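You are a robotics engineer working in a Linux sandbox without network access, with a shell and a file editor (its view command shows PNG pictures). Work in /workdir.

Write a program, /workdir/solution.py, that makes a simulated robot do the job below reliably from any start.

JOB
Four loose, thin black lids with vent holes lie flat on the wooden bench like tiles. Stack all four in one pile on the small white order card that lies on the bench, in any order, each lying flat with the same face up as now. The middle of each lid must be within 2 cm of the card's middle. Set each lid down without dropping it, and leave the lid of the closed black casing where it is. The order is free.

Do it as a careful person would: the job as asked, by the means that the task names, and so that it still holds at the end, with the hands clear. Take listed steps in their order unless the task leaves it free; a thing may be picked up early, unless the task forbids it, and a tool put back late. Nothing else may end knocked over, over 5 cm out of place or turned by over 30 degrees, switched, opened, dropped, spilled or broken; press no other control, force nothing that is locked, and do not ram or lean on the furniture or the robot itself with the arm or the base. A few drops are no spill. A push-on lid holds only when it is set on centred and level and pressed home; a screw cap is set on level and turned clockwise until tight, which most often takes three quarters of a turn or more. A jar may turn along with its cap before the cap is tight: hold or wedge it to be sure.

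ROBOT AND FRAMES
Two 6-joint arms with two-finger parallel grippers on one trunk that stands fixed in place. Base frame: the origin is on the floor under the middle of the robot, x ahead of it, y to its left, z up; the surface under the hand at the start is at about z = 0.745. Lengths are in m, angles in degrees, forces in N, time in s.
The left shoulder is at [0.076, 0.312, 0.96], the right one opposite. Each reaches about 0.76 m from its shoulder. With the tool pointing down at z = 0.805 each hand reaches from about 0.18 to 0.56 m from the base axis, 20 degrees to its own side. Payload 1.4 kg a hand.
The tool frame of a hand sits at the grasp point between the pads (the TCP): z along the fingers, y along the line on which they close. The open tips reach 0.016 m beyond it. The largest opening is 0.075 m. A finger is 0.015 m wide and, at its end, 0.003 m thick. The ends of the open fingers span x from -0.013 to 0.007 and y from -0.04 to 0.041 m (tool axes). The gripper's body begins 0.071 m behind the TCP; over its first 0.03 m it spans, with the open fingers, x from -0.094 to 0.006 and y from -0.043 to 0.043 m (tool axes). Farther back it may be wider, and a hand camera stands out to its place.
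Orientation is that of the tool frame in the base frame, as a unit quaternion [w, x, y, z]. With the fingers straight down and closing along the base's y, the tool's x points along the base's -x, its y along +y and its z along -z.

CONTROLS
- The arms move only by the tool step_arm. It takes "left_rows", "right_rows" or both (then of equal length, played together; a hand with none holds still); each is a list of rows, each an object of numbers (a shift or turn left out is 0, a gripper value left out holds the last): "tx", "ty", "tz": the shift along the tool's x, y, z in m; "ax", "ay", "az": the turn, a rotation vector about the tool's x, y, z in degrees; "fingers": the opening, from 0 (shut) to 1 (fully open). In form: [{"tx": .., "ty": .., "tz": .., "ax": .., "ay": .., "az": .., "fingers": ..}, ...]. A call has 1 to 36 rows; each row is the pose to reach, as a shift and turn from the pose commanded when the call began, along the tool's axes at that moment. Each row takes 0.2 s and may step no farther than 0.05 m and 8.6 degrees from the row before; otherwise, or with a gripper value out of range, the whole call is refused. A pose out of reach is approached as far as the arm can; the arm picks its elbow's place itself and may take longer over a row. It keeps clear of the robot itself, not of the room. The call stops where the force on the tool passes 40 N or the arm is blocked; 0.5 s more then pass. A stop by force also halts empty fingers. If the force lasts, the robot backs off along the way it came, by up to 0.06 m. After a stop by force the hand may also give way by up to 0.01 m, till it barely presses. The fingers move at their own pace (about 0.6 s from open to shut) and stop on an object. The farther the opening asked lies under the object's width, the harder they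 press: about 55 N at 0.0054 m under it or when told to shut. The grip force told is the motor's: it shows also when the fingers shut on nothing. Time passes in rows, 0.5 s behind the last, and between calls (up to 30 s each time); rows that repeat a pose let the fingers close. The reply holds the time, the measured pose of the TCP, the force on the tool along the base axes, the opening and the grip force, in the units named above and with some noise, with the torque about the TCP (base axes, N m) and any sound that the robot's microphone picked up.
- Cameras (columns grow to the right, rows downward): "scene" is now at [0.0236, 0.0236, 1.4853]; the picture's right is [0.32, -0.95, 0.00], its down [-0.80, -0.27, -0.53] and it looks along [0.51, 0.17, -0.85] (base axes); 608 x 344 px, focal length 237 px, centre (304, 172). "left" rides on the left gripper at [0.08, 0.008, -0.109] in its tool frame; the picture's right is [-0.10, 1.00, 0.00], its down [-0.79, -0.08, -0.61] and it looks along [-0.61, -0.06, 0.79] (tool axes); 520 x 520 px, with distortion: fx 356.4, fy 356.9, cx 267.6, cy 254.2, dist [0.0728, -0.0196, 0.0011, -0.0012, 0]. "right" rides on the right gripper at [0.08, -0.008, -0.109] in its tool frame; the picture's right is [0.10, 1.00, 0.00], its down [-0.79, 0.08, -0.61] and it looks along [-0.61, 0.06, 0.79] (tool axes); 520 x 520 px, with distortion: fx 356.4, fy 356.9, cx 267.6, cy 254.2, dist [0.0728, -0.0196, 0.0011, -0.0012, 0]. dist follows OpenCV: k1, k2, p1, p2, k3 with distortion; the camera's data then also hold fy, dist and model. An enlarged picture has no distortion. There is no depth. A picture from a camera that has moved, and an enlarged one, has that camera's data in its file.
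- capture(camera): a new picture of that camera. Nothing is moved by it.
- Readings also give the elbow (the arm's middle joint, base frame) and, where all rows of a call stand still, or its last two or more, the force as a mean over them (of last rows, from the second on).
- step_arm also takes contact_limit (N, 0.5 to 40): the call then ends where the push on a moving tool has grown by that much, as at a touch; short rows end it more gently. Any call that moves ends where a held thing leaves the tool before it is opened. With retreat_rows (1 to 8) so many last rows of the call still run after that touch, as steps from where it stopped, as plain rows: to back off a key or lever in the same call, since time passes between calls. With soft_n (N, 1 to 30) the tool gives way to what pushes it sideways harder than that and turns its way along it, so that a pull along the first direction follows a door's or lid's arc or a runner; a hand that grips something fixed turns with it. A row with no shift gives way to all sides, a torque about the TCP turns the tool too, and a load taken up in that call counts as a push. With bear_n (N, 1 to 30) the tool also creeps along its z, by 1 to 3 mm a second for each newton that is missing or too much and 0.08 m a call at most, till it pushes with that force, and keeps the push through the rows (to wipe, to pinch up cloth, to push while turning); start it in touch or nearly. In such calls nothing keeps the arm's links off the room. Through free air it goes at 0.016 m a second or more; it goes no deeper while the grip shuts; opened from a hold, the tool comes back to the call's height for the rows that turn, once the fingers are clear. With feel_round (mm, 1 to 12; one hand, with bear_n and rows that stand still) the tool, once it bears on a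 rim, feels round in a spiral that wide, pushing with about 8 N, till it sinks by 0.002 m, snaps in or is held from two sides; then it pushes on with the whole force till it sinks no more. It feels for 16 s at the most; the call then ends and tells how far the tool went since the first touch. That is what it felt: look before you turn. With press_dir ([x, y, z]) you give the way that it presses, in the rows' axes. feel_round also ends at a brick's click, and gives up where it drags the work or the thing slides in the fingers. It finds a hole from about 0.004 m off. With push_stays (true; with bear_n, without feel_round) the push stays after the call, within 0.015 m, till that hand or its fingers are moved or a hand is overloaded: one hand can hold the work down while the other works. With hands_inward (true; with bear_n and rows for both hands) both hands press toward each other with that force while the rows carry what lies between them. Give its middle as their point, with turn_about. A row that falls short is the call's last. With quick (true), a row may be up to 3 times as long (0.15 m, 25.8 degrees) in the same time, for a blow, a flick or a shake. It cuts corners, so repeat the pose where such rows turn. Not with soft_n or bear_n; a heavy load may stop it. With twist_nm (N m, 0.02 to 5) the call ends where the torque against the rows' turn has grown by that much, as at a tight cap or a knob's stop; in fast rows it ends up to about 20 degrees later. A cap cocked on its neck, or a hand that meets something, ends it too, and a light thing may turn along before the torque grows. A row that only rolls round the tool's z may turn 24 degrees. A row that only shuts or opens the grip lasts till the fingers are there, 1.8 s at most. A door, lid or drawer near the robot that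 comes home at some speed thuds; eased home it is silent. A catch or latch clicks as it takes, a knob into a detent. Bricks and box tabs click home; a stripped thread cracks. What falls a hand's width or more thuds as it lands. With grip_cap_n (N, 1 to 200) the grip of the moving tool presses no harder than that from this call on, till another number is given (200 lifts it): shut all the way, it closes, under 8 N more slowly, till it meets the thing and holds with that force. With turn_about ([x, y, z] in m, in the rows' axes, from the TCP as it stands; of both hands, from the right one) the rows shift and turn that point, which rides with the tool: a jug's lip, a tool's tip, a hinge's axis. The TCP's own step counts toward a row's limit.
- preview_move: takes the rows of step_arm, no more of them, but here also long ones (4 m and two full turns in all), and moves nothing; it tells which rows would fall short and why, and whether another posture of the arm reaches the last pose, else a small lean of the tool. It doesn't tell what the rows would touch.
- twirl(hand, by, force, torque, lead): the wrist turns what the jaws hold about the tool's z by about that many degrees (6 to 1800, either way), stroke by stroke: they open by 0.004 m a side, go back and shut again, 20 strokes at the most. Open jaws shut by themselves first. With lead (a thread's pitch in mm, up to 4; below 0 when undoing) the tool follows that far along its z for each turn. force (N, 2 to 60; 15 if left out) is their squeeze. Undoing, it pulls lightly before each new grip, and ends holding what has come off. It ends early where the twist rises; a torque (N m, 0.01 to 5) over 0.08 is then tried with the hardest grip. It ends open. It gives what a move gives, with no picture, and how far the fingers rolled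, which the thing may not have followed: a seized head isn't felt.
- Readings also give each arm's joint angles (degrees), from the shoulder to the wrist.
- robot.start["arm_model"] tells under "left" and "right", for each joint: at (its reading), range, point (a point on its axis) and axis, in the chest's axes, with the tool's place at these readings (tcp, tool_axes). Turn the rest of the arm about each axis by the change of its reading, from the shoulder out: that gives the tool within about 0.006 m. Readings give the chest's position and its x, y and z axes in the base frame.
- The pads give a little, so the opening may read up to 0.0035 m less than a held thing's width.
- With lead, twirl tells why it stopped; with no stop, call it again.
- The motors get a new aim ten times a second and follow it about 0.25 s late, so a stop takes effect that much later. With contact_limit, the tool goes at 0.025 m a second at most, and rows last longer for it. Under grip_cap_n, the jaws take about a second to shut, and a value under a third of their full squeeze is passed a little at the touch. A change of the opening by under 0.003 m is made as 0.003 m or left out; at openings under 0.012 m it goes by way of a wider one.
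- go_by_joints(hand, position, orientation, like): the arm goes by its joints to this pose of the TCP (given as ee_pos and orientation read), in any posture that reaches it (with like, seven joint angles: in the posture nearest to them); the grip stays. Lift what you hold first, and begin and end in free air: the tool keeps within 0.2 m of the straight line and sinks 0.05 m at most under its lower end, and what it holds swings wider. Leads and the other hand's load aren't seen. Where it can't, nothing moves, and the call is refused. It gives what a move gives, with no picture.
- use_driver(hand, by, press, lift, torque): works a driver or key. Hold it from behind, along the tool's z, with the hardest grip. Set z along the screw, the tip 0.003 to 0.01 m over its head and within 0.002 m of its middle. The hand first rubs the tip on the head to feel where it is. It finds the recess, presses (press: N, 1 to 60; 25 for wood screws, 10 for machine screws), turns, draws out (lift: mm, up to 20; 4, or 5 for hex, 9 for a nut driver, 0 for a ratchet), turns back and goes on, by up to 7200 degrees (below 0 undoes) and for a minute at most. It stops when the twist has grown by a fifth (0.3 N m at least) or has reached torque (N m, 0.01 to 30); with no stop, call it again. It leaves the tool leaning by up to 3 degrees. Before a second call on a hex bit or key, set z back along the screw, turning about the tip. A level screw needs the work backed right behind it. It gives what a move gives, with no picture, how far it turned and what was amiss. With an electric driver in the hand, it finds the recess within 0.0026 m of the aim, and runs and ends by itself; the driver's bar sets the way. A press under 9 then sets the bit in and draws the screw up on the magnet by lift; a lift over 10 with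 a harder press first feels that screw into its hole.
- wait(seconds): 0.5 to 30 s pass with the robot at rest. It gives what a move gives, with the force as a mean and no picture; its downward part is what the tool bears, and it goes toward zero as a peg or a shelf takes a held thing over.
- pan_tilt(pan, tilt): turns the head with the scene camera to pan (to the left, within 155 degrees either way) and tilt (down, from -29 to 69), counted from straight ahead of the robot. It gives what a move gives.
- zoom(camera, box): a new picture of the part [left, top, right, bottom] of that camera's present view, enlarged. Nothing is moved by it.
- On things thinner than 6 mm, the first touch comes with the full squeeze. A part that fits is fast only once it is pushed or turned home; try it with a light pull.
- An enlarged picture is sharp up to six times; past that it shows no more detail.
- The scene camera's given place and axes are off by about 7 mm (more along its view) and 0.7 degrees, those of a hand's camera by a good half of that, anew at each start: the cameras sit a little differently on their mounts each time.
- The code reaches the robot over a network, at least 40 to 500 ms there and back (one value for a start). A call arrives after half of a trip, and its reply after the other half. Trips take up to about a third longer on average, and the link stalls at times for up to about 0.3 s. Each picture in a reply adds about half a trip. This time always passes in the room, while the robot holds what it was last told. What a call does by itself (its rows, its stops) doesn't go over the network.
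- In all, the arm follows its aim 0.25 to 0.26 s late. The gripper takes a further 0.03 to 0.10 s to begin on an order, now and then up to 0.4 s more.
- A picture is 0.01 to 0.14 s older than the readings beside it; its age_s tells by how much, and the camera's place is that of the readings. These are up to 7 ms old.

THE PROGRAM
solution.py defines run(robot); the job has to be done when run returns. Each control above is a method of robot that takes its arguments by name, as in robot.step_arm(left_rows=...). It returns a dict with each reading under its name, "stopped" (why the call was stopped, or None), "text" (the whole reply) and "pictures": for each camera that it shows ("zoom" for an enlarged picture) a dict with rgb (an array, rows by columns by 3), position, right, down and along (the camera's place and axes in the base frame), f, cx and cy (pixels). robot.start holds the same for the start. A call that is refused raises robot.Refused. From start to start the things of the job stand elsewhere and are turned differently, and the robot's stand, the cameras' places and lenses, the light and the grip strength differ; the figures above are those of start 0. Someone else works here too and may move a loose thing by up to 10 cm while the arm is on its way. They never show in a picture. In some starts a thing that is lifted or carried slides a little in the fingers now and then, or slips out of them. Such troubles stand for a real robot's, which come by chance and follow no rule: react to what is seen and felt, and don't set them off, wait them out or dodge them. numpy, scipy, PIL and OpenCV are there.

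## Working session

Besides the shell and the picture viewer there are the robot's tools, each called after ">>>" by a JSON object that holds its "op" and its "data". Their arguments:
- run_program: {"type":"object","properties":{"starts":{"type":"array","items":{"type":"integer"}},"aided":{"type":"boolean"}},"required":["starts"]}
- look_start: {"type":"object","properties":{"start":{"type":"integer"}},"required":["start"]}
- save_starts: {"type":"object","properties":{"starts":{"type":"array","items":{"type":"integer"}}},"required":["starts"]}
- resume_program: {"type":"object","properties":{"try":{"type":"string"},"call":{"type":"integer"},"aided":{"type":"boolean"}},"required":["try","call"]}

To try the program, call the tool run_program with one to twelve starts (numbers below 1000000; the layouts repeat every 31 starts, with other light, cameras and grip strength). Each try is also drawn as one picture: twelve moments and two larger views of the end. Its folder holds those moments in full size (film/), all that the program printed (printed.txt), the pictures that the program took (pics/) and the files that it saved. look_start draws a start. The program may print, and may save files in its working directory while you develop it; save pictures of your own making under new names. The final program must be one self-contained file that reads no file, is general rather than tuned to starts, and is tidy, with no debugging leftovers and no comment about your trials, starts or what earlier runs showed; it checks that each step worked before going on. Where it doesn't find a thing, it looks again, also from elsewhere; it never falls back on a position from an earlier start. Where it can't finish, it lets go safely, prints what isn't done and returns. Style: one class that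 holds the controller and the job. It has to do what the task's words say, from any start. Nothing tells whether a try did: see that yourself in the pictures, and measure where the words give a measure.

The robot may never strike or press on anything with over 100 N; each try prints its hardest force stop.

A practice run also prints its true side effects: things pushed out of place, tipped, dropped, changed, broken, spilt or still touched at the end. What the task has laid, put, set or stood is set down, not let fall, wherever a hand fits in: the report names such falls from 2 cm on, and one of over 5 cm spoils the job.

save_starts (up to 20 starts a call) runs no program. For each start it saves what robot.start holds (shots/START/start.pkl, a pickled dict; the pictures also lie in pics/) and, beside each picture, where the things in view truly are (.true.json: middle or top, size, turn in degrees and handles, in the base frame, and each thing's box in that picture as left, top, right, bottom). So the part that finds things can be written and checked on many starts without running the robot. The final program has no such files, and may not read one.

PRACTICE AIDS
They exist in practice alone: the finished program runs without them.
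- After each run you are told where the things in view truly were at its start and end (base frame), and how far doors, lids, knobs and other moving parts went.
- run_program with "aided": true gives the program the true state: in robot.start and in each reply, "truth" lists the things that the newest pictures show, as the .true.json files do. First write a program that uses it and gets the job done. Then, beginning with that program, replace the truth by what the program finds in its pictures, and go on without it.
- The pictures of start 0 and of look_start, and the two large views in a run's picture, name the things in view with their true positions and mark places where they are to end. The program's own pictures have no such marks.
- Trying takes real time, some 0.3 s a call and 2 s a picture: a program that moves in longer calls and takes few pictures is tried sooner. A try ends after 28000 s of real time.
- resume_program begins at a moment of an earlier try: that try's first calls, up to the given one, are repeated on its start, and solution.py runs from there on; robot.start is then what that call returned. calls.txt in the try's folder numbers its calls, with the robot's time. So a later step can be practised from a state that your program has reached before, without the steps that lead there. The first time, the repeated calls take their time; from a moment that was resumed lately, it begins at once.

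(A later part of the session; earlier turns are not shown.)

```bash
cd /workdir && sed -n 420,760p solution.py
```

```text
    return lid @ frame((-0.003, 0, 0.0006 + 0.0023 * np.sin(np.radians(lean))), (0, -lean, 0)) @ DOWN


def raised(pose, height):
    return frame((0, 0, height)) @ pose


def grasp_error(hand_pose, lid, lean):
    """The shift and turn by which a hand is off its grasp, in the lid's axes."""
    error = seen_from(lid, hand_pose @ seen_from(grasp_pose(lid, lean), lid))
    return error[:3, 3], turn_of(error)


def plausible(seen, expected):
    """Whether the errors of the map and the readings can account for where a thing is seen."""
    return apart(seen, expected) < 0.05 and abs(seen[2, 3] - BENCH_Z) < 0.03 and tilt_of(seen) < 10


def from_shoulder(hand, point):
    return np.asarray(point) - (0.06, 0.3 * SIDE[hand], 0.96)


def stretch(hand, pose):
    """The share of its length that the arm needs for a hand's pose."""
    wrist = from_shoulder(hand, apply(pose, (-0.0495, 0, -0.183)))
    radius = np.linalg.norm(wrist[:2])
    link = np.array([pose[:2, 2] @ wrist[:2] / radius, pose[2, 2]])
    return np.linalg.norm((radius - 0.02, wrist[2]) - 0.0735 * link / np.linalg.norm(link)) / 0.516


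def facing(hand, pose):
    """A rectangle's pose with its x pointing ahead and away from that hand's shoulder."""
    outward = pose[:2, 3] - (-0.5, 0.3 * SIDE[hand])
    return pose if pose[:2, 0] @ outward >= 0 else pose @ frame(turn=(0, 0, 180))


def least_lean(hand, *places):
    """The least lean with which the hand reaches lids at all these places; inf if none does."""
    for lean in range(2, MAX_LEAN + 1, 2):
        if all(stretch(hand, grasp_pose(facing(hand, place), lean)) < MAX_STRETCH for place in places):
            return lean
    return np.inf


def best_hand(lid, *places):
    """The hand that suits a lid and reaches these places too, or None."""
    hand = min(SIDE, key=lambda hand: least_lean(hand, lid, *places) - 20 * SIDE[hand] * lid[1, 3])
    return hand if least_lean(hand, lid, *places) <= MAX_LEAN else None


def stretch_to_touch(hand, lid):
    """The share of its length that the arm needs to touch a lid's near end."""
    return stretch(hand, grasp_pose(facing(hand, lid) @ frame(NEAR_END), MAX_LEAN))


def finger_room(lid):
    """The patches beside a lid on which the open fingertips come down."""
    patch = grid(0.014, 0.004, cell=2 * CELL).reshape(-1, 3)
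    return apply(lid, np.vstack([patch + (0.003, y, 0) for y in (-0.04, 0.04)]))


def footprint(place, margin):
    return apply(place, grid(*(LID[:2] / 2 + margin), cell=2 * CELL))


def in_the_way(lid, points):
    return covers(lid, LID, points).any()


def between(start, end):
    """Poses along the straight way from one to the other."""
    way = seen_from(start, end)
    count = 2 + int(apart(start, end) / 0.02)
    return [start @ frame(way[:3, 3] * part, turn_of(way) * part) for part in np.linspace(0, 1, count)]


def plan_pile(card, lids):
    """The pile's place: on the card's middle, turned so that the card's corners stay in sight,
    that the loose lids are not in the way and that both hands reach it with little lean."""
    def cost(place):
        blocking = sum(in_the_way(lid, footprint(place, 0.01)) for lid in lids)
        leans = [min(least_lean(hand, place), 60) for hand in SIDE]
        hiding = max(0, 35 - abs(yaw_of(seen_from(card, place))))
        return 100 * max(blocking - 1, 0) + max(leans) + 0.3 * (min(leans) + hiding) + 0.1 * abs(yaw_of(place))

    places = [on_bench(*card[:2, 3], yaw) for yaw in range(-45, 46, 3)]
    return min((place for place in places if abs(yaw_of(seen_from(card, place))) >= 24), key=cost)


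def spots_round(lid, yaw):
    """Places round a lid, the nearest first."""
    for radius in np.arange(0.02, 0.45, 0.015):
        for angle in np.radians(yaw + np.arange(0, 360, 15)):
            yield on_bench(*lid[:2, 3] - radius * np.array([np.cos(angle), np.sin(angle)]), yaw)


# ---------------------------------------------------------------- the robot and the job

class LidStacker:
    def __init__(self, robot):
        self.robot = robot
        self.reply = None
        self.at = {}                    # each hand's pose as read
        self.take_readings(robot.start)
        self.aim = dict(self.at)        # and as commanded
        self.aim_lost = set()           # hands whose command is known only roughly
        self.camera = {hand: seen_from(self.at[hand], make_view(robot.start["pictures"][hand]).pose)
                       for hand in SIDE}
        self.mount = {}                 # correction of each hand camera's pose
        self.bias = {hand: np.eye(4) for hand in SIDE}   # from the map to a hand's readings
        self.parked = set()
        self.chart = None               # the scene camera's latest map
        self.once_free = False          # its cells that have been seen without a casing on them
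        self.card = None
        self.loose, self.piled = [], []  # the lids on the map, those that moved last first
        self.stacked = 0
        self.missed_card = None         # where a hand looked for the card in vain
        self.tried = []                 # where a hand has gone in vain for a lid that still lies there

    # ---- moving

    def take_readings(self, reply):
        self.reply = reply
        for hand in SIDE:
            w, *xyz = reply[hand + "_orientation"]
            turn = Rotation.from_quat([*xyz, w]).as_rotvec(degrees=True)
            self.at[hand] = frame(reply[hand + "_ee_pos"], turn) @ frame(TIP)

    def play(self, hand, rows):
        self.take_readings(self.robot.step_arm(**{hand + "_rows": rows}))
        if self.reply["stopped"]:
            self.aim[hand] = self.at[hand]
            self.aim_lost.add(hand)
            raise RuntimeError(f"the {hand} hand stopped: {self.reply['stopped']}")

    def move(self, hand, goal, stride):
        """Command a straight move that starts and ends gently, by at most stride a row."""
        self.parked.discard(hand)
        start = self.aim[hand]
        way = seen_from(start, goal)
        shift, turn = way[:3, 3], turn_of(way)
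        count = int(np.ceil(1.5 * max(np.linalg.norm(shift) / stride, np.linalg.norm(turn) / 7, 0.1)))
        parts = [t * t * (3 - 2 * t) for t in np.arange(1, count + 1) / count] + [1]
        for first in range(0, len(parts), 36):
            poses = [start @ frame(shift * part, turn * part) for part in parts[first:first + 36]]
            steps = [frame(TIP) @ seen_from(self.aim[hand], pose) @ frame(-TIP) for pose in poses]
            self.play(hand, [dict(zip(("tx", "ty", "tz", "ax", "ay", "az"),
                                      map(float, (*step[:3, 3], *turn_of(step))))) for step in steps])
            self.aim[hand] = poses[-1]
            if "out of reach" in self.reply["text"]:        # the robot has cut the command short
                short = (self.at[hand] - poses[-1])[:3, 3] * (1, 1, 0)
                self.aim[hand] = frame(short) @ poses[-1]
                self.aim_lost.add(hand)
                if np.linalg.norm(short) > 0.015:
                    raise RuntimeError(f"the {hand} hand does not reach that far")

    def nudge(self, hand, goal, gain=1.0):
        """Move the command by what the reading lacks: the soft joints lag behind it."""
        lack = seen_from(self.at[hand], goal)
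        aim = self.aim[hand] @ frame(gain * lack[:3, 3], gain * turn_of(lack))
        aim[:3, 3] = np.clip(aim[:3, 3], goal[:3, 3] - 0.015, goal[:3, 3] + 0.015)
        self.move(hand, aim, 0.012)

    def lag(self, hand):
        """How far the command lies below the hand; on a surface it measures the push."""
        return self.at[hand][2, 3] - self.aim[hand][2, 3]

    def touch_down(self, hand, level):
        """Sink, slowly from near this level on, until the hand no longer follows its command."""
        heights = []
        while self.at[hand][2, 3] > level - 0.035 and len(heights) < 40:
            heights.append(self.at[hand][2, 3])
            resting = len(heights) > 2 and heights[-3] - heights[-1] < 0.0015
            if self.lag(hand) > (0.0095 if resting else 0.02):
                return
            step = np.clip(heights[-1] - level, 0.003, 0.012)
            self.move(hand, raised(self.aim[hand], -step), 0.005)
        raise RuntimeError(f"the {hand} hand finds no surface under it")

    def rise(self, hand, height):
        """Straight up until the fingertips are about this high over the bench."""
        lack = BENCH_Z + self.bias[hand][2, 3] + height - self.at[hand][2, 3]
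        if lack > 0.002:
            self.move(hand, raised(self.at[hand], lack + 0.006), 0.01 + lack / 5)

    def park(self, hand):
        """Out of the scene camera's view and the other arm's way."""
        if hand not in self.parked:
            self.rise(hand, 0.09)
            position = [0.205, 0.55 * SIDE[hand], 0.996]
            self.move(hand, frame(position) @ DOWN @ frame(TIP), 0.045)
            if hand in self.aim_lost:       # an absolute move makes the command known again
                self.aim_lost.discard(hand)
                self.take_readings(self.robot.go_by_joints(hand=hand, position=position, orientation=[0, 0, 1, 0],
                                                           like=self.reply[hand + "_joint angles"]))
            self.parked.add(hand)

    def set_fingers(self, hand, opening):
        if abs(self.reply[hand + "_width"] - opening) > 0.001:
            self.play(hand, [{"fingers": opening / OPENING}] * 3)

    def holds(self, hand):
        return (PINCH + 0.003 < self.reply[hand + "_width"] < OPENING - 0.002
                and self.reply[hand + "_finger_force"] > 5)

    def as_read(self, hand, pose):
        """Where a pose on the map is by that hand's readings."""
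        read = frame(turn=turn_of(self.bias[hand])) @ pose
        read[:3, 3] = pose[:3, 3] + self.bias[hand][:3, 3]
        return read

    def learn_bias(self, hand, mapped, seen):
        self.bias[hand] = frame(seen[:3, 3] - mapped[:3, 3], turn_of(seen @ np.linalg.inv(mapped)))

    # ---- looking

    def map_bench(self, pan):
        """Map the bench with the scene camera; gives the card, or None, and the lids."""
        if not np.allclose(self.reply["head pan, tilt"], (pan, 58), atol=0.5):
            self.take_readings(self.robot.pan_tilt(pan=pan, tilt=58))
        scene = self.robot.start["pictures"]["scene"]
        half = np.array([0.78, 0.44]) * scene["f"]
        box = np.concatenate([(scene["cx"], scene["cy"]) + sign * half for sign in (-1, 1)])
        view = make_view(self.robot.zoom(camera="scene", box=[int(v) for v in box])["pictures"]["zoom"])
        chart = self.chart = make_map(view, on_bench(0.52, 0, 0), 0.32, 0.7, LID[2] / 2)
        chart.edge = find_bench_edge(chart)
        chart.bench = beyond(chart.edge, chart.points) > 0.006
        card = find_card(view, uncovered(chart, chart.edge, 0.006), np.arange(-90, 90, 5), FLAT)
        piles = self.piled + self.loose + ([] if card is None else [card])
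        lids = [lid for lid in find_lids(view, chart, piles, chart.known & self.once_free)
                if any(stretch_to_touch(hand, lid) < 1 for hand in SIDE)]
        chart.casings = morph(chart.black & chart.bench & ~covered(lids, LID, chart.points, 0.005),
                              cv2.MORPH_OPEN, 15)
        self.once_free |= chart.known & ~chart.casings
        return card, lids

    def survey(self):
        """Find the card and the lids; the head looks from other angles while one is missing."""
        for hand in SIDE:
            self.park(hand)
        for pan in (0, 20, -20, 0):
            card, lids = self.map_bench(pan)
            if card is None and self.card is not None and any(apart(lid, self.card) < ON_PILE for lid in lids):
                card = self.card        # wholly hidden under the pile
            if card is None:
                continue
            middle = frame((0.001 * self.stacked, 0, 0)) @ card     # a pile's height shifts it on the map
            piled = [lid for lid in lids if apart(lid, middle) <= ON_PILE]
            loose = [lid for lid in lids if apart(lid, middle) > ON_PILE]
            if loose or piled and self.stacked >= LID_COUNT:
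                break
        if card is None:
            raise RuntimeError("the card is not to be seen")
        before = self.loose + self.piled
        self.card, self.piled = card, piled
        self.loose = sorted(loose, key=lambda lid: next(
            (k for k, old in enumerate(before) if apart(lid, old) < 0.005), -1))
        self.stacked = max(min(self.stacked, LID_COUNT - len(loose)), 1) if piled else 0
        self.tried = [place for place in self.tried if any(apart(lid, place) < UNMOVED for lid in loose)]

    def look(self, hand):
        """A picture of the hand's camera, with the gripper marked as hiding."""
        view = make_view(self.robot.capture(camera=hand)["pictures"][hand])
        self.at[hand] = view.pose @ np.linalg.inv(self.camera[hand])
        if hand in self.mount:
            view.pose = view.pose @ self.mount[hand]
            hide_gripper(view, self.at[hand], self.reply[hand + "_width"])
        return view

    def calibrate(self, hand):
        """Find how the camera sits on the hand, from the fingertips against bare wood."""
        bare = cv2.erode(self.chart.wood.astype(np.uint8), np.ones((111, 1)))
        room = cv2.distanceTransform(bare, cv2.DIST_C, 3) * CELL
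        distance = np.linalg.norm(self.chart.points[..., :2] - (0.45, 0.35 * SIDE[hand]), axis=2)
        merit = np.minimum(room, 0.05) - 0.15 * distance
        for _ in range(8):
            spot = self.chart.points[np.unravel_index(np.argmax(merit), merit.shape)]
            merit[np.linalg.norm(self.chart.points - spot, axis=2) < 0.03] = -1
            poses = [frame(spot + (-0.6 * height, 0, height)) @ DOWN for height in (0.075, 0.12, 0.17)]
            pose = next((pose for pose in poses if stretch(hand, pose) < MAX_STRETCH), None)
            if pose is not None:
                self.move(hand, pose, 0.045)
                view = self.look(hand)
                mount = fit_mount(view, self.at[hand], self.reply[hand + "_width"])
                if mount is not None:
                    self.mount[hand] = mount
                    return
        raise RuntimeError(f"the {hand} camera does not show the fingertips clearly")

    def look_at(self, hand, place, lean):
        """Take the empty hand to where its camera sees a place of the map, and look."""
        self.set_fingers(hand, OPENING)
        if hand not in self.mount:
            self.calibrate(hand)
        back = 0.035 + 0.06 * np.tan(np.radians(lean))
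        self.move(hand, grasp_pose(self.as_read(hand, place) @ frame((-back, 0, 0.06)), lean), 0.04)
        return self.look(hand)

    def spot_lid(self, hand, lid, lean, exactly):
        """Go to see a lid of the map with the hand camera; gives its pose by the readings."""
        view = self.look_at(hand, lid, lean)
        expected = self.as_read(hand, lid)
        group = [seen_from(lid, other) for other in self.loose + self.piled]
        rough = []
        for height in NEAR_HEIGHTS:
            chart = make_map(view, raised(expected, height), 0.18, 0.18, LID[2] / 2)
            chart.known &= beyond(expected @ seen_from(lid, self.chart.edge), chart.points) > 0
            matches = [match for match in match_rectangles(chart, chart.black, LID, NEAR_YAWS, 0.35, group)
                       if apart(match, expected) < 0.05]
            rough += matches
            for match in matches[:2]:
                seen, sides = fit_rectangle(view, match, LID, (0.008, 0.004, 0.002), FREE)
                if np.sort(sides)[1] > 0.2 and sides.sum() > 2.2 and plausible(seen, expected):
                    self.learn_bias(hand, lid, seen)
                    return seen
        if rough and not exactly:
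            return rough[0]
        raise RuntimeError("a lid is not where the scene camera saw it")

    def refit_lid(self, hand, lid):
        seen, sides = fit_rectangle(self.look(hand), lid, LID, (0.006, 0.003, 0.002), SLIGHT)
        if np.sort(sides)[1] < 0.2 or sides.sum() < 1.3:
            raise RuntimeError("a lid is not where the hand camera saw it")
        return seen

    def refit_held(self, hand, view, held):
        """The held lid's pose in the hand, in which it can slide and tip. Its far half tells: round
        its near end, the pile shows from under it."""
        lid = self.at[hand] @ held
        far_half = altered(view, clear=view.clear.copy())
        hide(far_half, corners(lid @ frame((-0.05, 0, 0)), LID / 2, 0.02))
        seen, sides = fit_rectangle(far_half, lid, LID, (0.018, 0.006, 0.003), PINCHED)
        return seen_from(self.at[hand], seen) if sides[1] > 0.6 else held

    def card_map(self, view, card):
        edge = card @ seen_from(self.card, self.chart.edge)
        return uncovered(make_map(view, card, 0.12, 0.12), edge, 0.022)

    def spot_card(self, hand, pile, lean):
        """Go to see the card with the hand camera; gives its pose by the readings, or None."""
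        for shift in ((0.01, 0, 0), (0.02, 0.03, 0.02), (0.02, -0.03, 0.02)):
```

```bash
cd /workdir && sed -n 760,1100p solution.py
```

```text
        for shift in ((0.01, 0, 0), (0.02, 0.03, 0.02), (0.02, -0.03, 0.02)):
            view = self.look_at(hand, pile @ frame(shift), lean)
            expected = self.as_read(hand, self.card)
            for height in NEAR_HEIGHTS:
                seen = find_card(view, self.card_map(view, raised(expected, height)), NEAR_YAWS, FREE)
                if seen is not None and plausible(seen, expected):
                    self.learn_bias(hand, self.card, seen)
                    return seen
        return None

    def refit_card(self, hand, view, held, card):
        """The card under the held lid, by the readings; None if it isn't there."""
        hide(view, corners(self.at[hand] @ held, LID, 0.001))
        seen, sides = fit_rectangle(view, card, CARD, (0.01, 0.006, 0.003), LEVEL)
        return seen if sides.sum() > 0.2 and shows_card(self.card_map(view, seen), seen, 0.003) else None

    # ---- handling a lid

    def pinch(self, hand, lid, lean):
        """Pinch a lid by its long edges; gives its pose in the hand."""
        height = 0.022
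        for step in range(16):
            self.nudge(hand, grasp_pose(lid @ frame((0, 0, height)), lean), 0.75 if step else 1)
            lid = self.refit_lid(hand, lid)
            (x, y, z), turn = grasp_error(self.at[hand], lid, lean)
            slack = 1.4 if z < 0.0025 else max(1, z / 0.008)
            if np.any(np.abs((x, y, *turn)) > slack * np.array([0.008, 0.002, 0.7, 2, 1.5])):
                height = max(z - 0.002, 0.008)
            elif z < 0.0025:
                break
            else:
                height = z / 2 - 0.002
        self.touch_down(hand, grasp_pose(lid, lean)[2, 3])
        lid = self.refit_lid(hand, lid)
        (x, y, z), turn = grasp_error(self.at[hand], lid, lean)
        if z > (0.0015 if abs(y) > 0.003 else 0.003):
            raise RuntimeError("a fingertip has not come down beside the lid")
        self.set_fingers(hand, PINCH)
        if not self.holds(hand):
            raise RuntimeError("the fingers missed a lid")
        lid = self.refit_lid(hand, lid)
        return seen_from(self.at[hand], lid)

    def take(self, hand, lid, place):
        """Pick up a lid of the map, with the lean that it and a place need; gives its pose in the hand."""
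        seen = self.spot_lid(hand, lid, least_lean(hand, lid, place), exactly=True)
        held = self.pinch(hand, seen, min(least_lean(hand, seen, self.as_read(hand, place)), MAX_LEAN))
        self.rise(hand, CARRY_HEIGHT + self.stacked * LID[2])
        return held

    def carry(self, hand, held, start, end):
        """Carry the held lid low from one place of the map to another, in front of the casings."""
        way = [end]
        if not self.passes(start, end, self.chart.casings, 0.015):
            near, far = sorted((start, end), key=lambda place: place[0, 3])
            way.insert(0, frame((near[0, 3] - far[0, 3], 0, 0)) @ far)
        for place in way:
            goal = raised(self.as_read(hand, place), CARRY_HEIGHT + self.stacked * LID[2])
            self.move(hand, goal @ np.linalg.inv(held), 0.02)

    def set_down(self, hand, level):
        """Lower the held lid till it lies, take the push off it and let go."""
        self.touch_down(hand, level)
        self.move(hand, raised(self.at[hand], -0.003), 0.01)
        self.set_fingers(hand, OPENING)
        self.rise(hand, 0.04)

    def put_aside(self, hand, lid, spot):
        lid, spot = facing(hand, lid), facing(hand, spot)
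        self.carry(hand, self.take(hand, lid, spot), lid, spot)
        self.set_down(hand, self.as_read(hand, spot)[2, 3] + 0.003)

    def stack(self, hand, lid, pile):
        """Put a lid on the pile. The first time the hand camera misses the card, the card may have
        been moved; after that it has been seen again by the scene camera and is only hidden."""
        lid, pile = facing(hand, lid), facing(hand, pile)
        hidden = self.missed_card is not None and apart(self.missed_card, self.card) < 0.005
        card = self.spot_card(hand, pile, least_lean(hand, lid, pile))
        if card is None and hidden:
            if self.piled:
                top = facing(hand, self.piled[0])
                self.learn_bias(hand, top, self.spot_lid(hand, top, least_lean(hand, lid, pile), exactly=False))
            card = self.as_read(hand, self.card)
        if card is not None:
            held = self.take(hand, lid, pile)
            bias_at_lid = self.bias[hand]
            self.learn_bias(hand, self.card, card)
            self.carry(hand, held, lid, pile)
            outward = from_shoulder(hand, pile[:3, 3]) * (1, 1, 0)      # the way a sinking hand drifts
            top = frame(-0.003 * outward / np.linalg.norm(outward)) @ raised(pile, self.stacked * LID[2])
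            self.stacked += 1           # unless the next survey finds the lid elsewhere
            goal = self.centre_on_card(hand, held, seen_from(self.card, top), hidden)
            if goal is not None:
                return self.set_down(hand, goal[2, 3])
            self.bias[hand] = bias_at_lid
            self.carry(hand, held, pile, lid)
        self.missed_card = self.card
        raise RuntimeError("the card is not where the scene camera saw it")

    def centre_on_card(self, hand, held, top, confirmed):
        """Bring the held lid close over the pile's top, a pose in the card's frame. Gives the
        hand's pose at which the lid will lie, or None if the card has gone."""
        card = self.as_read(hand, self.card)
        for step, height in enumerate((0.013, 0.01, 0.009, 0.009, 0.009, 0.009)):
            if not self.holds(hand):
                raise RuntimeError("a lid has slipped out of the fingers")
            view = self.look(hand)
            if step == 0:
                held = self.refit_held(hand, view, held)
            seen = self.refit_card(hand, view, held, card)
            if seen is not None:
                card, confirmed = seen, True
            elif not confirmed:
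                return None
            error = seen_from(card @ top, self.at[hand] @ held)
            if np.all(np.abs(error[:3, 3]) < (0.003, 0.0025, 0.014)) and tilt_of(error) < 3:
                break
            self.nudge(hand, card @ top @ frame((0, 0, height)) @ np.linalg.inv(held), 0.8)
        return card @ top @ np.linalg.inv(held)

    def slide(self, hand, lid, spot):
        """Put the fingertips on a lid and slide it to a spot."""
        shift = spot[:3, 3] - lid[:3, 3]
        lid = facing(hand, lid)
        touch = raised(frame() if least_lean(hand, lid, spot) <= MAX_LEAN else frame(NEAR_END), LID[2])
        lean = min(least_lean(hand, lid @ touch, frame(shift) @ lid @ touch), MAX_LEAN)
        goal = grasp_pose(self.spot_lid(hand, lid, lean, exactly=False) @ touch, lean)
        self.set_fingers(hand, 0.034)
        self.nudge(hand, raised(goal, 0.02))
        self.nudge(hand, raised(goal, 0.01))
        self.touch_down(hand, goal[2, 3])
        end = self.at[hand][:3, 3] + shift
        for _ in range(int(np.linalg.norm(shift) / 0.02) + 4):
            lack = (end - self.at[hand][:3, 3]) * (1, 1, 0)
            if np.linalg.norm(lack) < 0.003:
                break
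            step = lack * min(1, 0.02 / np.linalg.norm(lack)) + (0, 0, self.lag(hand) - 0.011)
            self.move(hand, frame(step) @ self.aim[hand], 0.006)
        self.rise(hand, 0.04)

    def let_go(self):
        """Set down what a hand still holds and take the hands off the bench."""
        for hand in SIDE:
            if hand not in self.parked:
                if self.holds(hand):
                    self.set_down(hand, BENCH_Z + self.bias[hand][2, 3] + 0.012)
                self.rise(hand, 0.04)
                self.set_fingers(hand, OPENING)

    # ---- the job

    def others(self, lid):
        return [other for other in self.loose + self.piled if other is not lid]

    def passes(self, start, end, taken, margin):
        """Whether a lid gets from one place to another without meeting more of the taken cells."""
        shares = [read_map(self.chart, taken, footprint(place, margin)) for place in between(start, end)]
        return max(shares) <= max(shares[0], shares[-1]) + 0.006

    def can_pinch(self, lid):
        """Whether a lid lies by itself, with room for the fingers on both sides."""
        flanks = apply(lid, grid(0.03, 0.06, cell=2 * CELL) + (0.02, 0, 0))
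        return (not any(in_the_way(other, finger_room(lid)) or in_the_way(other, footprint(lid, -0.004))
                        for other in self.others(lid))
                and read_map(self.chart, self.chart.bench, finger_room(lid)) > 0.9
                and read_map(self.chart, self.chart.casings, flanks) < 0.01)

    def setbacks(self, lid):
        """How often three tries in a row have left a lid where it lies; each time the means change."""
        return sum(apart(lid, place) < UNMOVED for place in self.tried) // 3

    def free_spot(self, lid, pile, sliding):
        """The nearest free spot at which a lid is easier to take to the pile, with the hand that
        slides or carries it there; (None, None) if there is none."""
        points = self.chart.points
        things = [self.chart.casings, covers(self.card, CARD, points)]
        things += [covers(other, LID, points) for other in self.others(lid)]
        taken = np.any(things, axis=0)
        for spot in spots_round(lid, yaw_of(lid if sliding else pile)):
            if (read_map(self.chart, taken, footprint(spot, 0.018)) > 0.002
                    or read_map(self.chart, self.chart.bench, footprint(spot, 0)) < 0.9
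                    or in_the_way(spot, footprint(pile, 0.02))):
                continue
            if sliding:
                hand = best_hand(lid, spot) or min(SIDE, key=lambda hand: stretch_to_touch(hand, lid))
                if (least_lean(hand, spot) <= MAX_LEAN - 10
                        and all(self.passes(lid, spot, thing, 0) for thing in things)):
                    return hand, spot
            elif best_hand(lid, spot) and best_hand(spot, pile):
                return best_hand(lid, spot), spot
        return None, None

    def due_lids(self, pile, blocking):
        """The loose lids that may go next, the best first: none from under another, and while
        some block the pile's place, only those and the ones that hem them in."""
        due = [lid for k, lid in enumerate(self.loose)
               if not covered(self.loose[:k], LID, footprint(lid, -0.004)).any()
               and (not blocking or covered(blocking, LID, footprint(lid, 0.012)).any())]
        return sorted(due, key=lambda lid: (self.setbacks(lid), all(other is not lid for other in blocking),
                                            not self.can_pinch(lid), apart(lid, pile)))

    def next_step(self):
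        """Stack one lid, or else move one to where it can be stacked from."""
        pile = (on_bench(*self.card[:2, 3], yaw_of(self.piled[0])) if self.piled
                else plan_pile(self.card, self.loose))
        if best_hand(pile) is None:
            raise RuntimeError("no hand reaches the card")
        blocking = [lid for lid in self.loose if in_the_way(lid, footprint(pile, 0.01))]
        for lid in self.due_lids(pile, blocking):
            by_pinch = best_hand(lid) and self.can_pinch(lid) == (self.setbacks(lid) % 2 == 0)
            self.tried.append(lid)
            if by_pinch:
                if best_hand(lid, pile) and all(other is lid for other in blocking):
                    return self.stack(best_hand(lid, pile), lid, pile)
                hand, spot = self.free_spot(lid, pile, sliding=False)
                if hand:
                    return self.put_aside(hand, lid, spot)
            hand, spot = self.free_spot(lid, pile, sliding=True)
            if hand:
                return self.slide(hand, lid, spot)
        raise RuntimeError("no hand gets at the remaining lids")

    def run(self):
        for rounds in range(MAX_ROUNDS + 3):        # the last rounds only let go and look
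            try:
                self.let_go()
                self.survey()
                if not self.loose or rounds >= MAX_ROUNDS:
                    break
                self.next_step()
            except (RuntimeError, self.robot.Refused) as trouble:
                print(f"Trouble: {trouble}.")
        if self.stacked == LID_COUNT and not self.loose:
            print("All four lids are stacked on the card.")
        else:
            print(f"Not done: only {self.stacked} of the four lids are known to be stacked on the card.")


def run(robot):
    LidStacker(robot).run()
```

>>> {"op": "run_program", "data": {"starts": [142,143,155,156,157,158,160,161,162,163,164,165]}}

```text
start 142: the program ran to its end; ended at 218 s after 179 calls; force stops 0; side effects: none; picture: runs/021_start142/film.png
truly, at the start (base frame, m): vented lid middle [0.515, 0.223, 0.747], turned -90.0 degrees; job card middle [0.466, 0.019, 0.745], turned 135.0 degrees; vented lid middle [0.462, 0.145, 0.747], turned -90.0 degrees; vented lid middle [0.494, -0.165, 0.747], turned -90.0 degrees; vented lid middle [0.474, -0.27, 0.747], turned -90.0 degrees; rough large casing middle [0.722, -0.327, 0.785], turned 93.0 degrees; small casing middle [0.722, 0.043, 0.768], turned -99.0 degrees; sanding block middle [0.689, -0.506, 0.76], turned -5.0 degrees
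truly, at the end (base frame, m): vented lid middle [0.465, 0.019, 0.754], turned -86.0 degrees; job card middle [0.466, 0.019, 0.745], turned 135.0 degrees; vented lid middle [0.463, 0.02, 0.747], turned -87.0 degrees; vented lid middle [0.468, 0.02, 0.75], turned -87.0 degrees; vented lid middle [0.466, 0.02, 0.757], turned -86.0 degrees
truly, parts that move: parts scale tare button slides from 0 (shut) to 2 (open) mm: -0 at the start, -0 to -0 on the way, -0 at the end; top tool cabinet drawer slides from 0 (shut) to 335 (open) mm: 0 at the start, 0 to 0 on the way, 0 at the end; press power switch turns from -12 (shut) to 12 (open) degrees: -12 at the start, -12 to -12 on the way, -12 at the end
All four lids are stacked on the card.

start 143: the program ran to its end; ended at 191 s after 148 calls; force stops 0; side effects: none; picture: runs/021_start143/film.png
truly, at the start (base frame, m): vented lid middle [0.511, 0.335, 0.747], turned -87.0 degrees; job card middle [0.388, 0.119, 0.745], turned 106.0 degrees; vented lid middle [0.426, 0.247, 0.747], turned -87.0 degrees; vented lid middle [0.502, -0.012, 0.747], turned -87.0 degrees; vented lid middle [0.458, -0.156, 0.747], turned -87.0 degrees; small casing middle [0.675, 0.228, 0.768], turned -83.0 degrees; prepared casing middle [0.667, 0.383, 0.768], turned 6.0 degrees; small casing middle [0.69, 0.129, 0.768], turned -96.0 degrees; prepared casing middle [0.655, 0.532, 0.768], turned 1.0 degrees
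truly, at the end (base frame, m): vented lid middle [0.387, 0.115, 0.754], turned -77.0 degrees; job card middle [0.388, 0.119, 0.745], turned 106.0 degrees; vented lid middle [0.389, 0.116, 0.747], turned -75.0 degrees; vented lid middle [0.387, 0.12, 0.75], turned -75.0 degrees; vented lid middle [0.384, 0.117, 0.757], turned -75.0 degrees
truly, parts that move: top tool cabinet drawer slides from 0 (shut) to 335 (open) mm: 0 at the start, 0 to 0 on the way, 0 at the end; press power switch turns from -12 (shut) to 12 (open) degrees: -12 at the start, -12 to -12 on the way, -12 at the end
All four lids are stacked on the card.

start 155: the program ran to its end; ended at 205 s after 155 calls; force stops 0; side effects: none; picture: runs/021_start155/film.png
truly, at the start (base frame, m): vented lid middle [0.53, 0.279, 0.747], turned -89.0 degrees; job card middle [0.442, 0.065, 0.745], turned -19.0 degrees; vented lid middle [0.497, 0.189, 0.747], turned -89.0 degrees; vented lid middle [0.369, -0.07, 0.747], turned -89.0 degrees; vented lid middle [0.389, -0.243, 0.747], turned -89.0 degrees
truly, at the end (base frame, m): vented lid middle [0.443, 0.06, 0.754], turned -71.0 degrees; job card middle [0.442, 0.065, 0.745], turned -19.0 degrees; vented lid middle [0.443, 0.066, 0.747], turned -72.0 degrees; vented lid middle [0.443, 0.063, 0.75], turned -72.0 degrees; vented lid middle [0.439, 0.063, 0.757], turned -71.0 degrees; parts scale tare button middle [0.566, 0.654, 0.764], slid to -0.0 (shut 0.0, open 0.002)
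truly, parts that move: parts scale tare button slides from 0 (shut) to 2 (open) mm: -0 at the start, -0 to -0 on the way, -0 at the end; top tool cabinet drawer slides from 0 (shut) to 335 (open) mm: 0 at the start, 0 to 0 on the way, 0 at the end; press power switch turns from -12 (shut) to 12 (open) degrees: -12 at the start, -12 to -12 on the way, -12 at the end
All four lids are stacked on the card.

start 156: the program ran to its end; ended at 243 s after 158 calls; force stops 0; side effects: none; picture: runs/021_start156/film.png
truly, at the start (base frame, m): vented lid middle [0.444, 0.189, 0.747], turned -90.0 degrees; job card middle [0.443, 0.003, 0.745], turned 0.0 degrees; vented lid middle [0.425, 0.082, 0.747], turned -90.0 degrees; vented lid middle [0.38, -0.113, 0.747], turned -90.0 degrees; vented lid middle [0.374, -0.215, 0.747], turned -90.0 degrees; rough large casing middle [0.663, -0.339, 0.785], turned 93.0 degrees; small casing middle [0.663, 0.032, 0.768], turned -99.0 degrees; prepared casing middle [0.651, 0.437, 0.768], turned -2.0 degrees; small casing middle [0.654, 0.132, 0.768], turned -86.0 degrees
truly, at the end (base frame, m): vented lid middle [0.442, 0.0, 0.754], turned -129.0 degrees; job card middle [0.443, 0.003, 0.745], turned 0.0 degrees; vented lid middle [0.439, 0.001, 0.747], turned -128.0 degrees; vented lid middle [0.439, -0.002, 0.75], turned -129.0 degrees; vented lid middle [0.44, 0.0, 0.757], turned -129.0 degrees; parts scale tare button middle [0.561, 0.622, 0.764], slid to -0.0 (shut 0.0, open 0.002)
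truly, parts that move: parts scale tare button slides from 0 (shut) to 2 (open) mm: -0 at the start, -0 to -0 on the way, -0 at the end; top tool cabinet drawer slides from 0 (shut) to 335 (open) mm: 0 at the start, 0 to 0 on the way, 0 at the end; press power switch turns from -12 (shut) to 12 (open) degrees: -12 at the start, -12 to -12 on the way, -12 at the end
All four lids are stacked on the card.

start 157: the program ran to its end; ended at 201 s after 156 calls; force stops 0; side effects: none; picture: runs/021_start157/film.png
truly, at the start (base frame, m): vented lid middle [0.388, 0.278, 0.747], turned -89.0 degrees; job card middle [0.449, -0.005, 0.745], turned -98.0 degrees; vented lid middle [0.422, 0.097, 0.747], turned -89.0 degrees; vented lid middle [0.36, -0.223, 0.747], turned -89.0 degrees; vented lid middle [0.369, -0.314, 0.747], turned -89.0 degrees; small casing middle [0.656, 0.142, 0.768], turned -85.0 degrees; small casing middle [0.668, 0.042, 0.768], turned -98.0 degrees; prepared casing middle [0.653, 0.297, 0.768], turned 4.0 degrees
truly, at the end (base frame, m): vented lid middle [0.446, -0.004, 0.754], turned -90.0 degrees; job card middle [0.449, -0.004, 0.745], turned -98.0 degrees; vented lid middle [0.446, -0.002, 0.747], turned -90.0 degrees; vented lid middle [0.445, -0.008, 0.75], turned -90.0 degrees; vented lid middle [0.447, -0.005, 0.757], turned -89.0 degrees; parts scale tare button middle [0.55, 0.63, 0.764], slid to -0.0 (shut 0.0, open 0.002)
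truly, parts that move: parts scale tare button slides from 0 (shut) to 2 (open) mm: -0 at the start, -0 to -0 on the way, -0 at the end; top tool cabinet drawer slides from 0 (shut) to 335 (open) mm: 0 at the start, 0 to 0 on the way, 0 at the end; press power switch turns from -12 (shut) to 12 (open) degrees: -12 at the start, -12 to -12 on the way, -12 at the end; first brass insert of the right prepared casing slides from 0 (shut) to 5 (open) mm: 0 at the start, 0 to 0 on the way, 0 at the end; second tool cabinet drawer slides from 0 (shut) to 335 (open) mm: 0 at the start, 0 to 0 on the way, 0 at the end
All four lids are stacked on the card.

start 158: the program ran to its end; ended at 227 s after 159 calls; force stops 0; side effects: none; picture: runs/021_start158/film.png
truly, at the start (base frame, m): vented lid middle [0.641, 0.207, 0.747], turned -97.0 degrees; job card middle [0.444, 0.002, 0.745], turned 45.0 degrees; vented lid middle [0.545, 0.145, 0.747], turned -97.0 degrees; vented lid middle [0.464, -0.21, 0.747], turned -97.0 degrees; vented lid middle [0.418, -0.334, 0.747], turned -97.0 degrees; rough large casing middle [0.709, -0.398, 0.785], turned 86.0 degrees; small casing middle [0.751, -0.03, 0.768], turned -106.0 degrees
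truly, at the end (base frame, m): vented lid middle [0.442, 0.001, 0.754], turned -91.0 degrees; job card middle [0.444, 0.002, 0.745], turned 45.0 degrees; vented lid middle [0.441, 0.0, 0.747], turned -91.0 degrees; vented lid middle [0.442, 0.006, 0.75], turned -91.0 degrees; vented lid middle [0.441, 0.003, 0.757], turned -93.0 degrees
truly, parts that move: parts scale tare button slides from 0 (shut) to 2 (open) mm: -0 at the start, -0 to -0 on the way, -0 at the end; top tool cabinet drawer slides from 0 (shut) to 335 (open) mm: 0 at the start, 0 to 0 on the way, 0 at the end; press power switch turns from -12 (shut) to 12 (open) degrees: -12 at the start, -12 to -12 on the way, -12 at the end
All four lids are stacked on the card.

start 160: the program ran to its end; ended at 264 s after 162 calls; force stops 0; side effects: none; picture: runs/021_start160/film.png
truly, at the start (base frame, m): vented lid middle [0.51, 0.271, 0.747], turned -85.0 degrees; job card middle [0.442, 0.028, 0.745], turned 125.0 degrees; vented lid middle [0.412, 0.154, 0.747], turned -85.0 degrees; vented lid middle [0.454, -0.193, 0.747], turned -85.0 degrees; vented lid middle [0.531, -0.365, 0.747], turned -85.0 degrees
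truly, at the end (base frame, m): vented lid middle [0.441, 0.032, 0.754], turned -105.0 degrees; job card middle [0.442, 0.028, 0.745], turned 126.0 degrees; vented lid middle [0.44, 0.03, 0.747], turned -104.0 degrees; vented lid middle [0.44, 0.029, 0.75], turned -105.0 degrees; vented lid middle [0.437, 0.028, 0.757], turned -106.0 degrees
truly, parts that move: parts scale tare button slides from 0 (shut) to 2 (open) mm: -0 at the start, -0 to -0 on the way, -0 at the end; top tool cabinet drawer slides from 0 (shut) to 335 (open) mm: 0 at the start, 0 to 0 on the way, 0 at the end; press power switch turns from -12 (shut) to 12 (open) degrees: -12 at the start, -12 to -12 on the way, -12 at the end
Not done: only 3 of the four lids are known to be stacked on the card.

start 161: the program ran to its end; ended at 208 s after 163 calls; force stops 0; side effects: none; picture: runs/021_start161/film.png
truly, at the start (base frame, m): vented lid middle [0.473, 0.336, 0.747], turned -86.0 degrees; job card middle [0.424, 0.092, 0.745], turned 178.0 degrees; vented lid middle [0.438, 0.214, 0.747], turned -86.0 degrees; vented lid middle [0.368, -0.135, 0.747], turned -86.0 degrees; vented lid middle [0.413, -0.32, 0.747], turned -86.0 degrees; small casing middle [0.653, 0.233, 0.768], turned -82.0 degrees; small casing middle [0.67, 0.134, 0.768], turned -95.0 degrees; prepared casing middle [0.643, 0.388, 0.768], turned 7.0 degrees; rough large casing middle [0.695, -0.236, 0.785], turned 97.0 degrees
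truly, at the end (base frame, m): vented lid middle [0.419, 0.096, 0.754], turned -58.0 degrees; job card middle [0.424, 0.092, 0.745], turned 178.0 degrees; vented lid middle [0.42, 0.093, 0.747], turned -57.0 degrees; vented lid middle [0.422, 0.09, 0.75], turned -58.0 degrees; vented lid middle [0.422, 0.093, 0.757], turned -57.0 degrees
truly, parts that move: top tool cabinet drawer slides from 0 (shut) to 335 (open) mm: 0 at the start, 0 to 0 on the way, 0 at the end; press power switch turns from -12 (shut) to 12 (open) degrees: -12 at the start, -12 to -12 on the way, -12 at the end; parts scale tare button slides from 0 (shut) to 2 (open) mm: -0 at the start, -0 to -0 on the way, -0 at the end
All four lids are stacked on the card.

start 162: the program ran to its end; ended at 233 s after 163 calls; force stops 0; side effects: none; picture: runs/021_start162/film.png
truly, at the start (base frame, m): vented lid middle [0.515, 0.289, 0.747], turned -90.0 degrees; job card middle [0.416, 0.03, 0.745], turned 158.0 degrees; vented lid middle [0.526, 0.176, 0.747], turned -90.0 degrees; vented lid middle [0.427, -0.179, 0.747], turned -90.0 degrees; vented lid middle [0.411, -0.282, 0.747], turned -90.0 degrees; rough large casing middle [0.716, -0.315, 0.785], turned 93.0 degrees
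truly, at the end (base frame, m): vented lid middle [0.411, 0.034, 0.754], turned -75.0 degrees; job card middle [0.416, 0.03, 0.745], turned 158.0 degrees; vented lid middle [0.416, 0.029, 0.747], turned -75.0 degrees; vented lid middle [0.412, 0.03, 0.75], turned -75.0 degrees; vented lid middle [0.414, 0.029, 0.757], turned -75.0 degrees
truly, parts that move: top tool cabinet drawer slides from 0 (shut) to 335 (open) mm: 0 at the start, 0 to 0 on the way, 0 at the end; parts scale tare button slides from 0 (shut) to 2 (open) mm: -0 at the start, -0 to -0 on the way, -0 at the end; press power switch turns from -12 (shut) to 12 (open) degrees: -12 at the start, -12 to -12 on the way, -12 at the end; second tool cabinet drawer slides from 0 (shut) to 335 (open) mm: 0 at the start, 0 to 0 on the way, 0 at the end
All four lids are stacked on the card.

start 163: the program ran to its end; ended at 233 s after 175 calls; force stops 0; side effects: none; picture: runs/021_start163/film.png
truly, at the start (base frame, m): vented lid middle [0.413, 0.224, 0.747], turned -91.0 degrees; job card middle [0.467, -0.006, 0.745], turned -102.0 degrees; vented lid middle [0.389, 0.155, 0.747], turned -91.0 degrees; vented lid middle [0.388, -0.195, 0.747], turned -91.0 degrees; vented lid middle [0.376, -0.414, 0.747], turned -91.0 degrees; rough large casing middle [0.695, -0.347, 0.785], turned 92.0 degrees; small casing middle [0.694, 0.123, 0.768], turned -87.0 degrees; small casing middle [0.702, 0.023, 0.768], turned -100.0 degrees; sanding block middle [0.66, -0.526, 0.76], turned -6.0 degrees
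truly, at the end (base frame, m): vented lid middle [0.464, -0.005, 0.757], turned -90.0 degrees; job card middle [0.467, -0.006, 0.745], turned -102.0 degrees; vented lid middle [0.466, -0.006, 0.754], turned -89.0 degrees; vented lid middle [0.464, -0.006, 0.747], turned -89.0 degrees; vented lid middle [0.463, -0.007, 0.75], turned -89.0 degrees
truly, parts that move: parts scale tare button slides from 0 (shut) to 2 (open) mm: -0 at the start, -0 to -0 on the way, -0 at the end; top tool cabinet drawer slides from 0 (shut) to 335 (open) mm: 0 at the start, 0 to 0 on the way, 0 at the end; press power switch turns from -12 (shut) to 12 (open) degrees: -12 at the start, -12 to -12 on the way, -12 at the end
All four lids are stacked on the card.

start 164: the program ran to its end; ended at 204 s after 156 calls; force stops 0; side effects: none; picture: runs/021_start164/film.png
truly, at the start (base frame, m): vented lid middle [0.572, 0.247, 0.747], turned -90.0 degrees; job card middle [0.447, 0.014, 0.745], turned -18.0 degrees; vented lid middle [0.427, 0.132, 0.747], turned -90.0 degrees; vented lid middle [0.437, -0.171, 0.747], turned -90.0 degrees; vented lid middle [0.498, -0.353, 0.747], turned -90.0 degrees
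truly, at the end (base frame, m): vented lid middle [0.446, 0.013, 0.754], turned -72.0 degrees; job card middle [0.447, 0.015, 0.745], turned -18.0 degrees; vented lid middle [0.446, 0.012, 0.747], turned -72.0 degrees; vented lid middle [0.446, 0.017, 0.75], turned -72.0 degrees; vented lid middle [0.447, 0.016, 0.757], turned -72.0 degrees
truly, parts that move: top tool cabinet drawer slides from 0 (shut) to 335 (open) mm: 0 at the start, 0 to 0 on the way, 0 at the end; parts scale tare button slides from 0 (shut) to 2 (open) mm: -0 at the start, -0 to -0 on the way, -0 at the end; press power switch turns from -12 (shut) to 12 (open) degrees: -12 at the start, -12 to -12 on the way, -12 at the end
All four lids are stacked on the card.

start 165: the program ran to its end; ended at 247 s after 150 calls; force stops 0; side effects: none; picture: runs/021_start165/film.png
truly, at the start (base frame, m): vented lid middle [0.582, 0.211, 0.747], turned -91.0 degrees; job card middle [0.435, 0.022, 0.745], turned 170.0 degrees; vented lid middle [0.511, 0.109, 0.747], turned -91.0 degrees; vented lid middle [0.431, -0.187, 0.747], turned -91.0 degrees; vented lid middle [0.456, -0.35, 0.747], turned -91.0 degrees
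truly, at the end (base frame, m): vented lid middle [0.436, 0.018, 0.754], turned -135.0 degrees; job card middle [0.435, 0.022, 0.745], turned 170.0 degrees; vented lid middle [0.435, 0.02, 0.747], turned -135.0 degrees; vented lid middle [0.432, 0.022, 0.75], turned -135.0 degrees; vented lid middle [0.43, 0.023, 0.757], turned -135.0 degrees
truly, parts that move: parts scale tare button slides from 0 (shut) to 2 (open) mm: -0 at the start, -0 to -0 on the way, -0 at the end; top tool cabinet drawer slides from 0 (shut) to 335 (open) mm: 0 at the start, 0 to 0 on the way, 0 at the end; press power switch turns from -12 (shut) to 12 (open) degrees: -12 at the start, -12 to -12 on the way, -12 at the end
All four lids are stacked on the card.
```

```bash
cd /workdir && ls runs/021_start160 runs/021_start160/pics | head -100; grep -n "zoom\|pan_tilt" runs/021_start160/calls.txt; cat t18.py; cat t7.py
```

```text
runs/021_start160:
calls.txt
film
film.png
pics
printed.txt
solution.py

runs/021_start160/pics:
000_left.json
000_left.png
000_right.json
000_right.png
000_scene.json
000_scene.png
005_zoom.json
005_zoom.png
008_left.json
008_left.png
010_left.json
010_left.png
013_left.json
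013_left.png
015_left.json
015_left.png
018_left.json
018_left.png
020_left.json
020_left.png
022_left.json
022_left.png
025_left.json
025_left.png
029_left.json
029_left.png
032_left.json
032_left.png
036_left.json
036_left.png
038_left.json
038_left.png
040_left.json
040_left.png
055_zoom.json
055_zoom.png
058_right.json
058_right.png
061_right.json
061_right.png
063_right.json
063_right.png
066_right.json
066_right.png
068_right.json
068_right.png
070_right.json
070_right.png
073_right.json
073_right.png
075_right.json
075_right.png
077_right.json
077_right.png
081_right.json
081_right.png
083_right.json
083_right.png
087_right.json
087_right.png
090_right.json
090_right.png
092_right.json
092_right.png
105_zoom.json
105_zoom.png
108_left.json
108_left.png
110_left.json
110_left.png
112_left.json
112_left.png
115_left.json
115_left.png
117_left.json
117_left.png
119_left.json
119_left.png
121_left.json
121_left.png
126_left.json
126_left.png
128_left.json
128_left.png
132_left.json
132_left.png
134_left.json
134_left.png
147_zoom.json
147_zoom.png
149_right.json
3:3 9.7 s pan_tilt
4:4 10.0 s zoom
44:44 69.2 s zoom
84:84 130.7 s zoom
120:120 189.4 s zoom
156:156 251.6 s zoom
157:157 255.1 s pan_tilt
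158:158 255.4 s zoom
159:159 259.2 s pan_tilt
160:160 259.6 s zoom
161:161 263.1 s pan_tilt
162:162 263.4 s zoom
# replay all surveys and compare with the logged ones
exec(open('off.py').read())
import re
from multiprocessing import Pool
def log(*a): pass
def work(run):
    cv2.setNumThreads(1)
    C=load(run);out=[];n=0
    class R:
        start={'pictures':{'scene':C[0][2]['pictures']['scene']}}
        def zoom(s,**k): return {'pictures':{'zoom':pic(C,s.i)}}
    s=LidStacker.__new__(LidStacker);s.robot=R();s.once_free=False;s.piled=[];s.loose=[];s.reply={'head pan, tilt':(0,58)}
    for l in open(f'runs/{run}/log.txt'):
        if ' survey ' not in l: continue
        n+=1
        if n>9: break
        s.robot.i=int(l[1:l.index(']')])
        P=[on_bench(*(np.array(list(map(float,m.split())))*(1e-3,1e-3,1))) for m in re.findall(r'\((-?\d+ -?\d+ -?\d+)\)',l)]
        oc=None if 'None' in l else P.pop(0)
        card,lids=s.map_bench(0);s.loose=lids
        new=[fmt(a) for a in lids if all(apart(a,b)>.011 for b in P)];lost=[fmt(b) for b in P if all(apart(a,b)>.011 for a in lids)]
        cd=(card is None)!=(oc is None) or card is not None and apart(card,oc)>.003
        if new or lost or cd: out.append(f'{run}:{s.robot.i} new {new} lost {lost} '+(f'card {fmt(oc)} -> {fmt(card)}' if cd else ''))
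    return out
if __name__=='__main__':
    runs=[f.split('/')[1] for a in sys.argv[1:] for f in sorted(glob.glob(f'runs/{a}*/calls.pkl'))]
    with Pool(2) as p:
        for o in p.imap(work,runs):
            for l in o: print(l,flush=True)
exec(open('off.py').read())
ims=[]
for r in sys.argv[1:]:
    r,i,x,y=r.split(':');i=int(i);c=on_bench(float(x),float(y),0)
    C=load(r)
    v=make_view(pic(C,i));m=make_map(v,on_bench(.52,0,0),.32,.7,.0015);m.edge=find_bench_edge(m);m.bench=beyond(m.edge,m.points)>.006
    b=altered(m,known=m.known&m.bench)
    for lid in match_rectangles(b,m.black,LID,np.arange(-90,90,4),.35):
        if apart(lid,c)<.1:
            body=apply(lid, grid(*(LID[:2] / 2 - 0.003), cell=2 * CELL))
            l2,sides=fit_rectangle(v, lid, LID, (0.006, 0.005), FLAT)
            print(r,fmt(lid),'bench %.2f body %.2f'%(read_map(m,m.bench,body),read_map(b,m.black,body[~covers(lid,VENTS,body)])),fmt(l2),sides,glowing_vents(m,l2))
    u=np.round((c[:2,3]-(.2,-.7))*1000).astype(int);sl=np.s_[u[1]-110:u[1]+110,u[0]-110:u[0]+110]
    ims+=[sample(v,m.points)[0][...,::-1].astype(np.uint8)[sl],mapim(m)[sl]]
cv2.imwrite('pics/a.png',np.hstack(ims))
```

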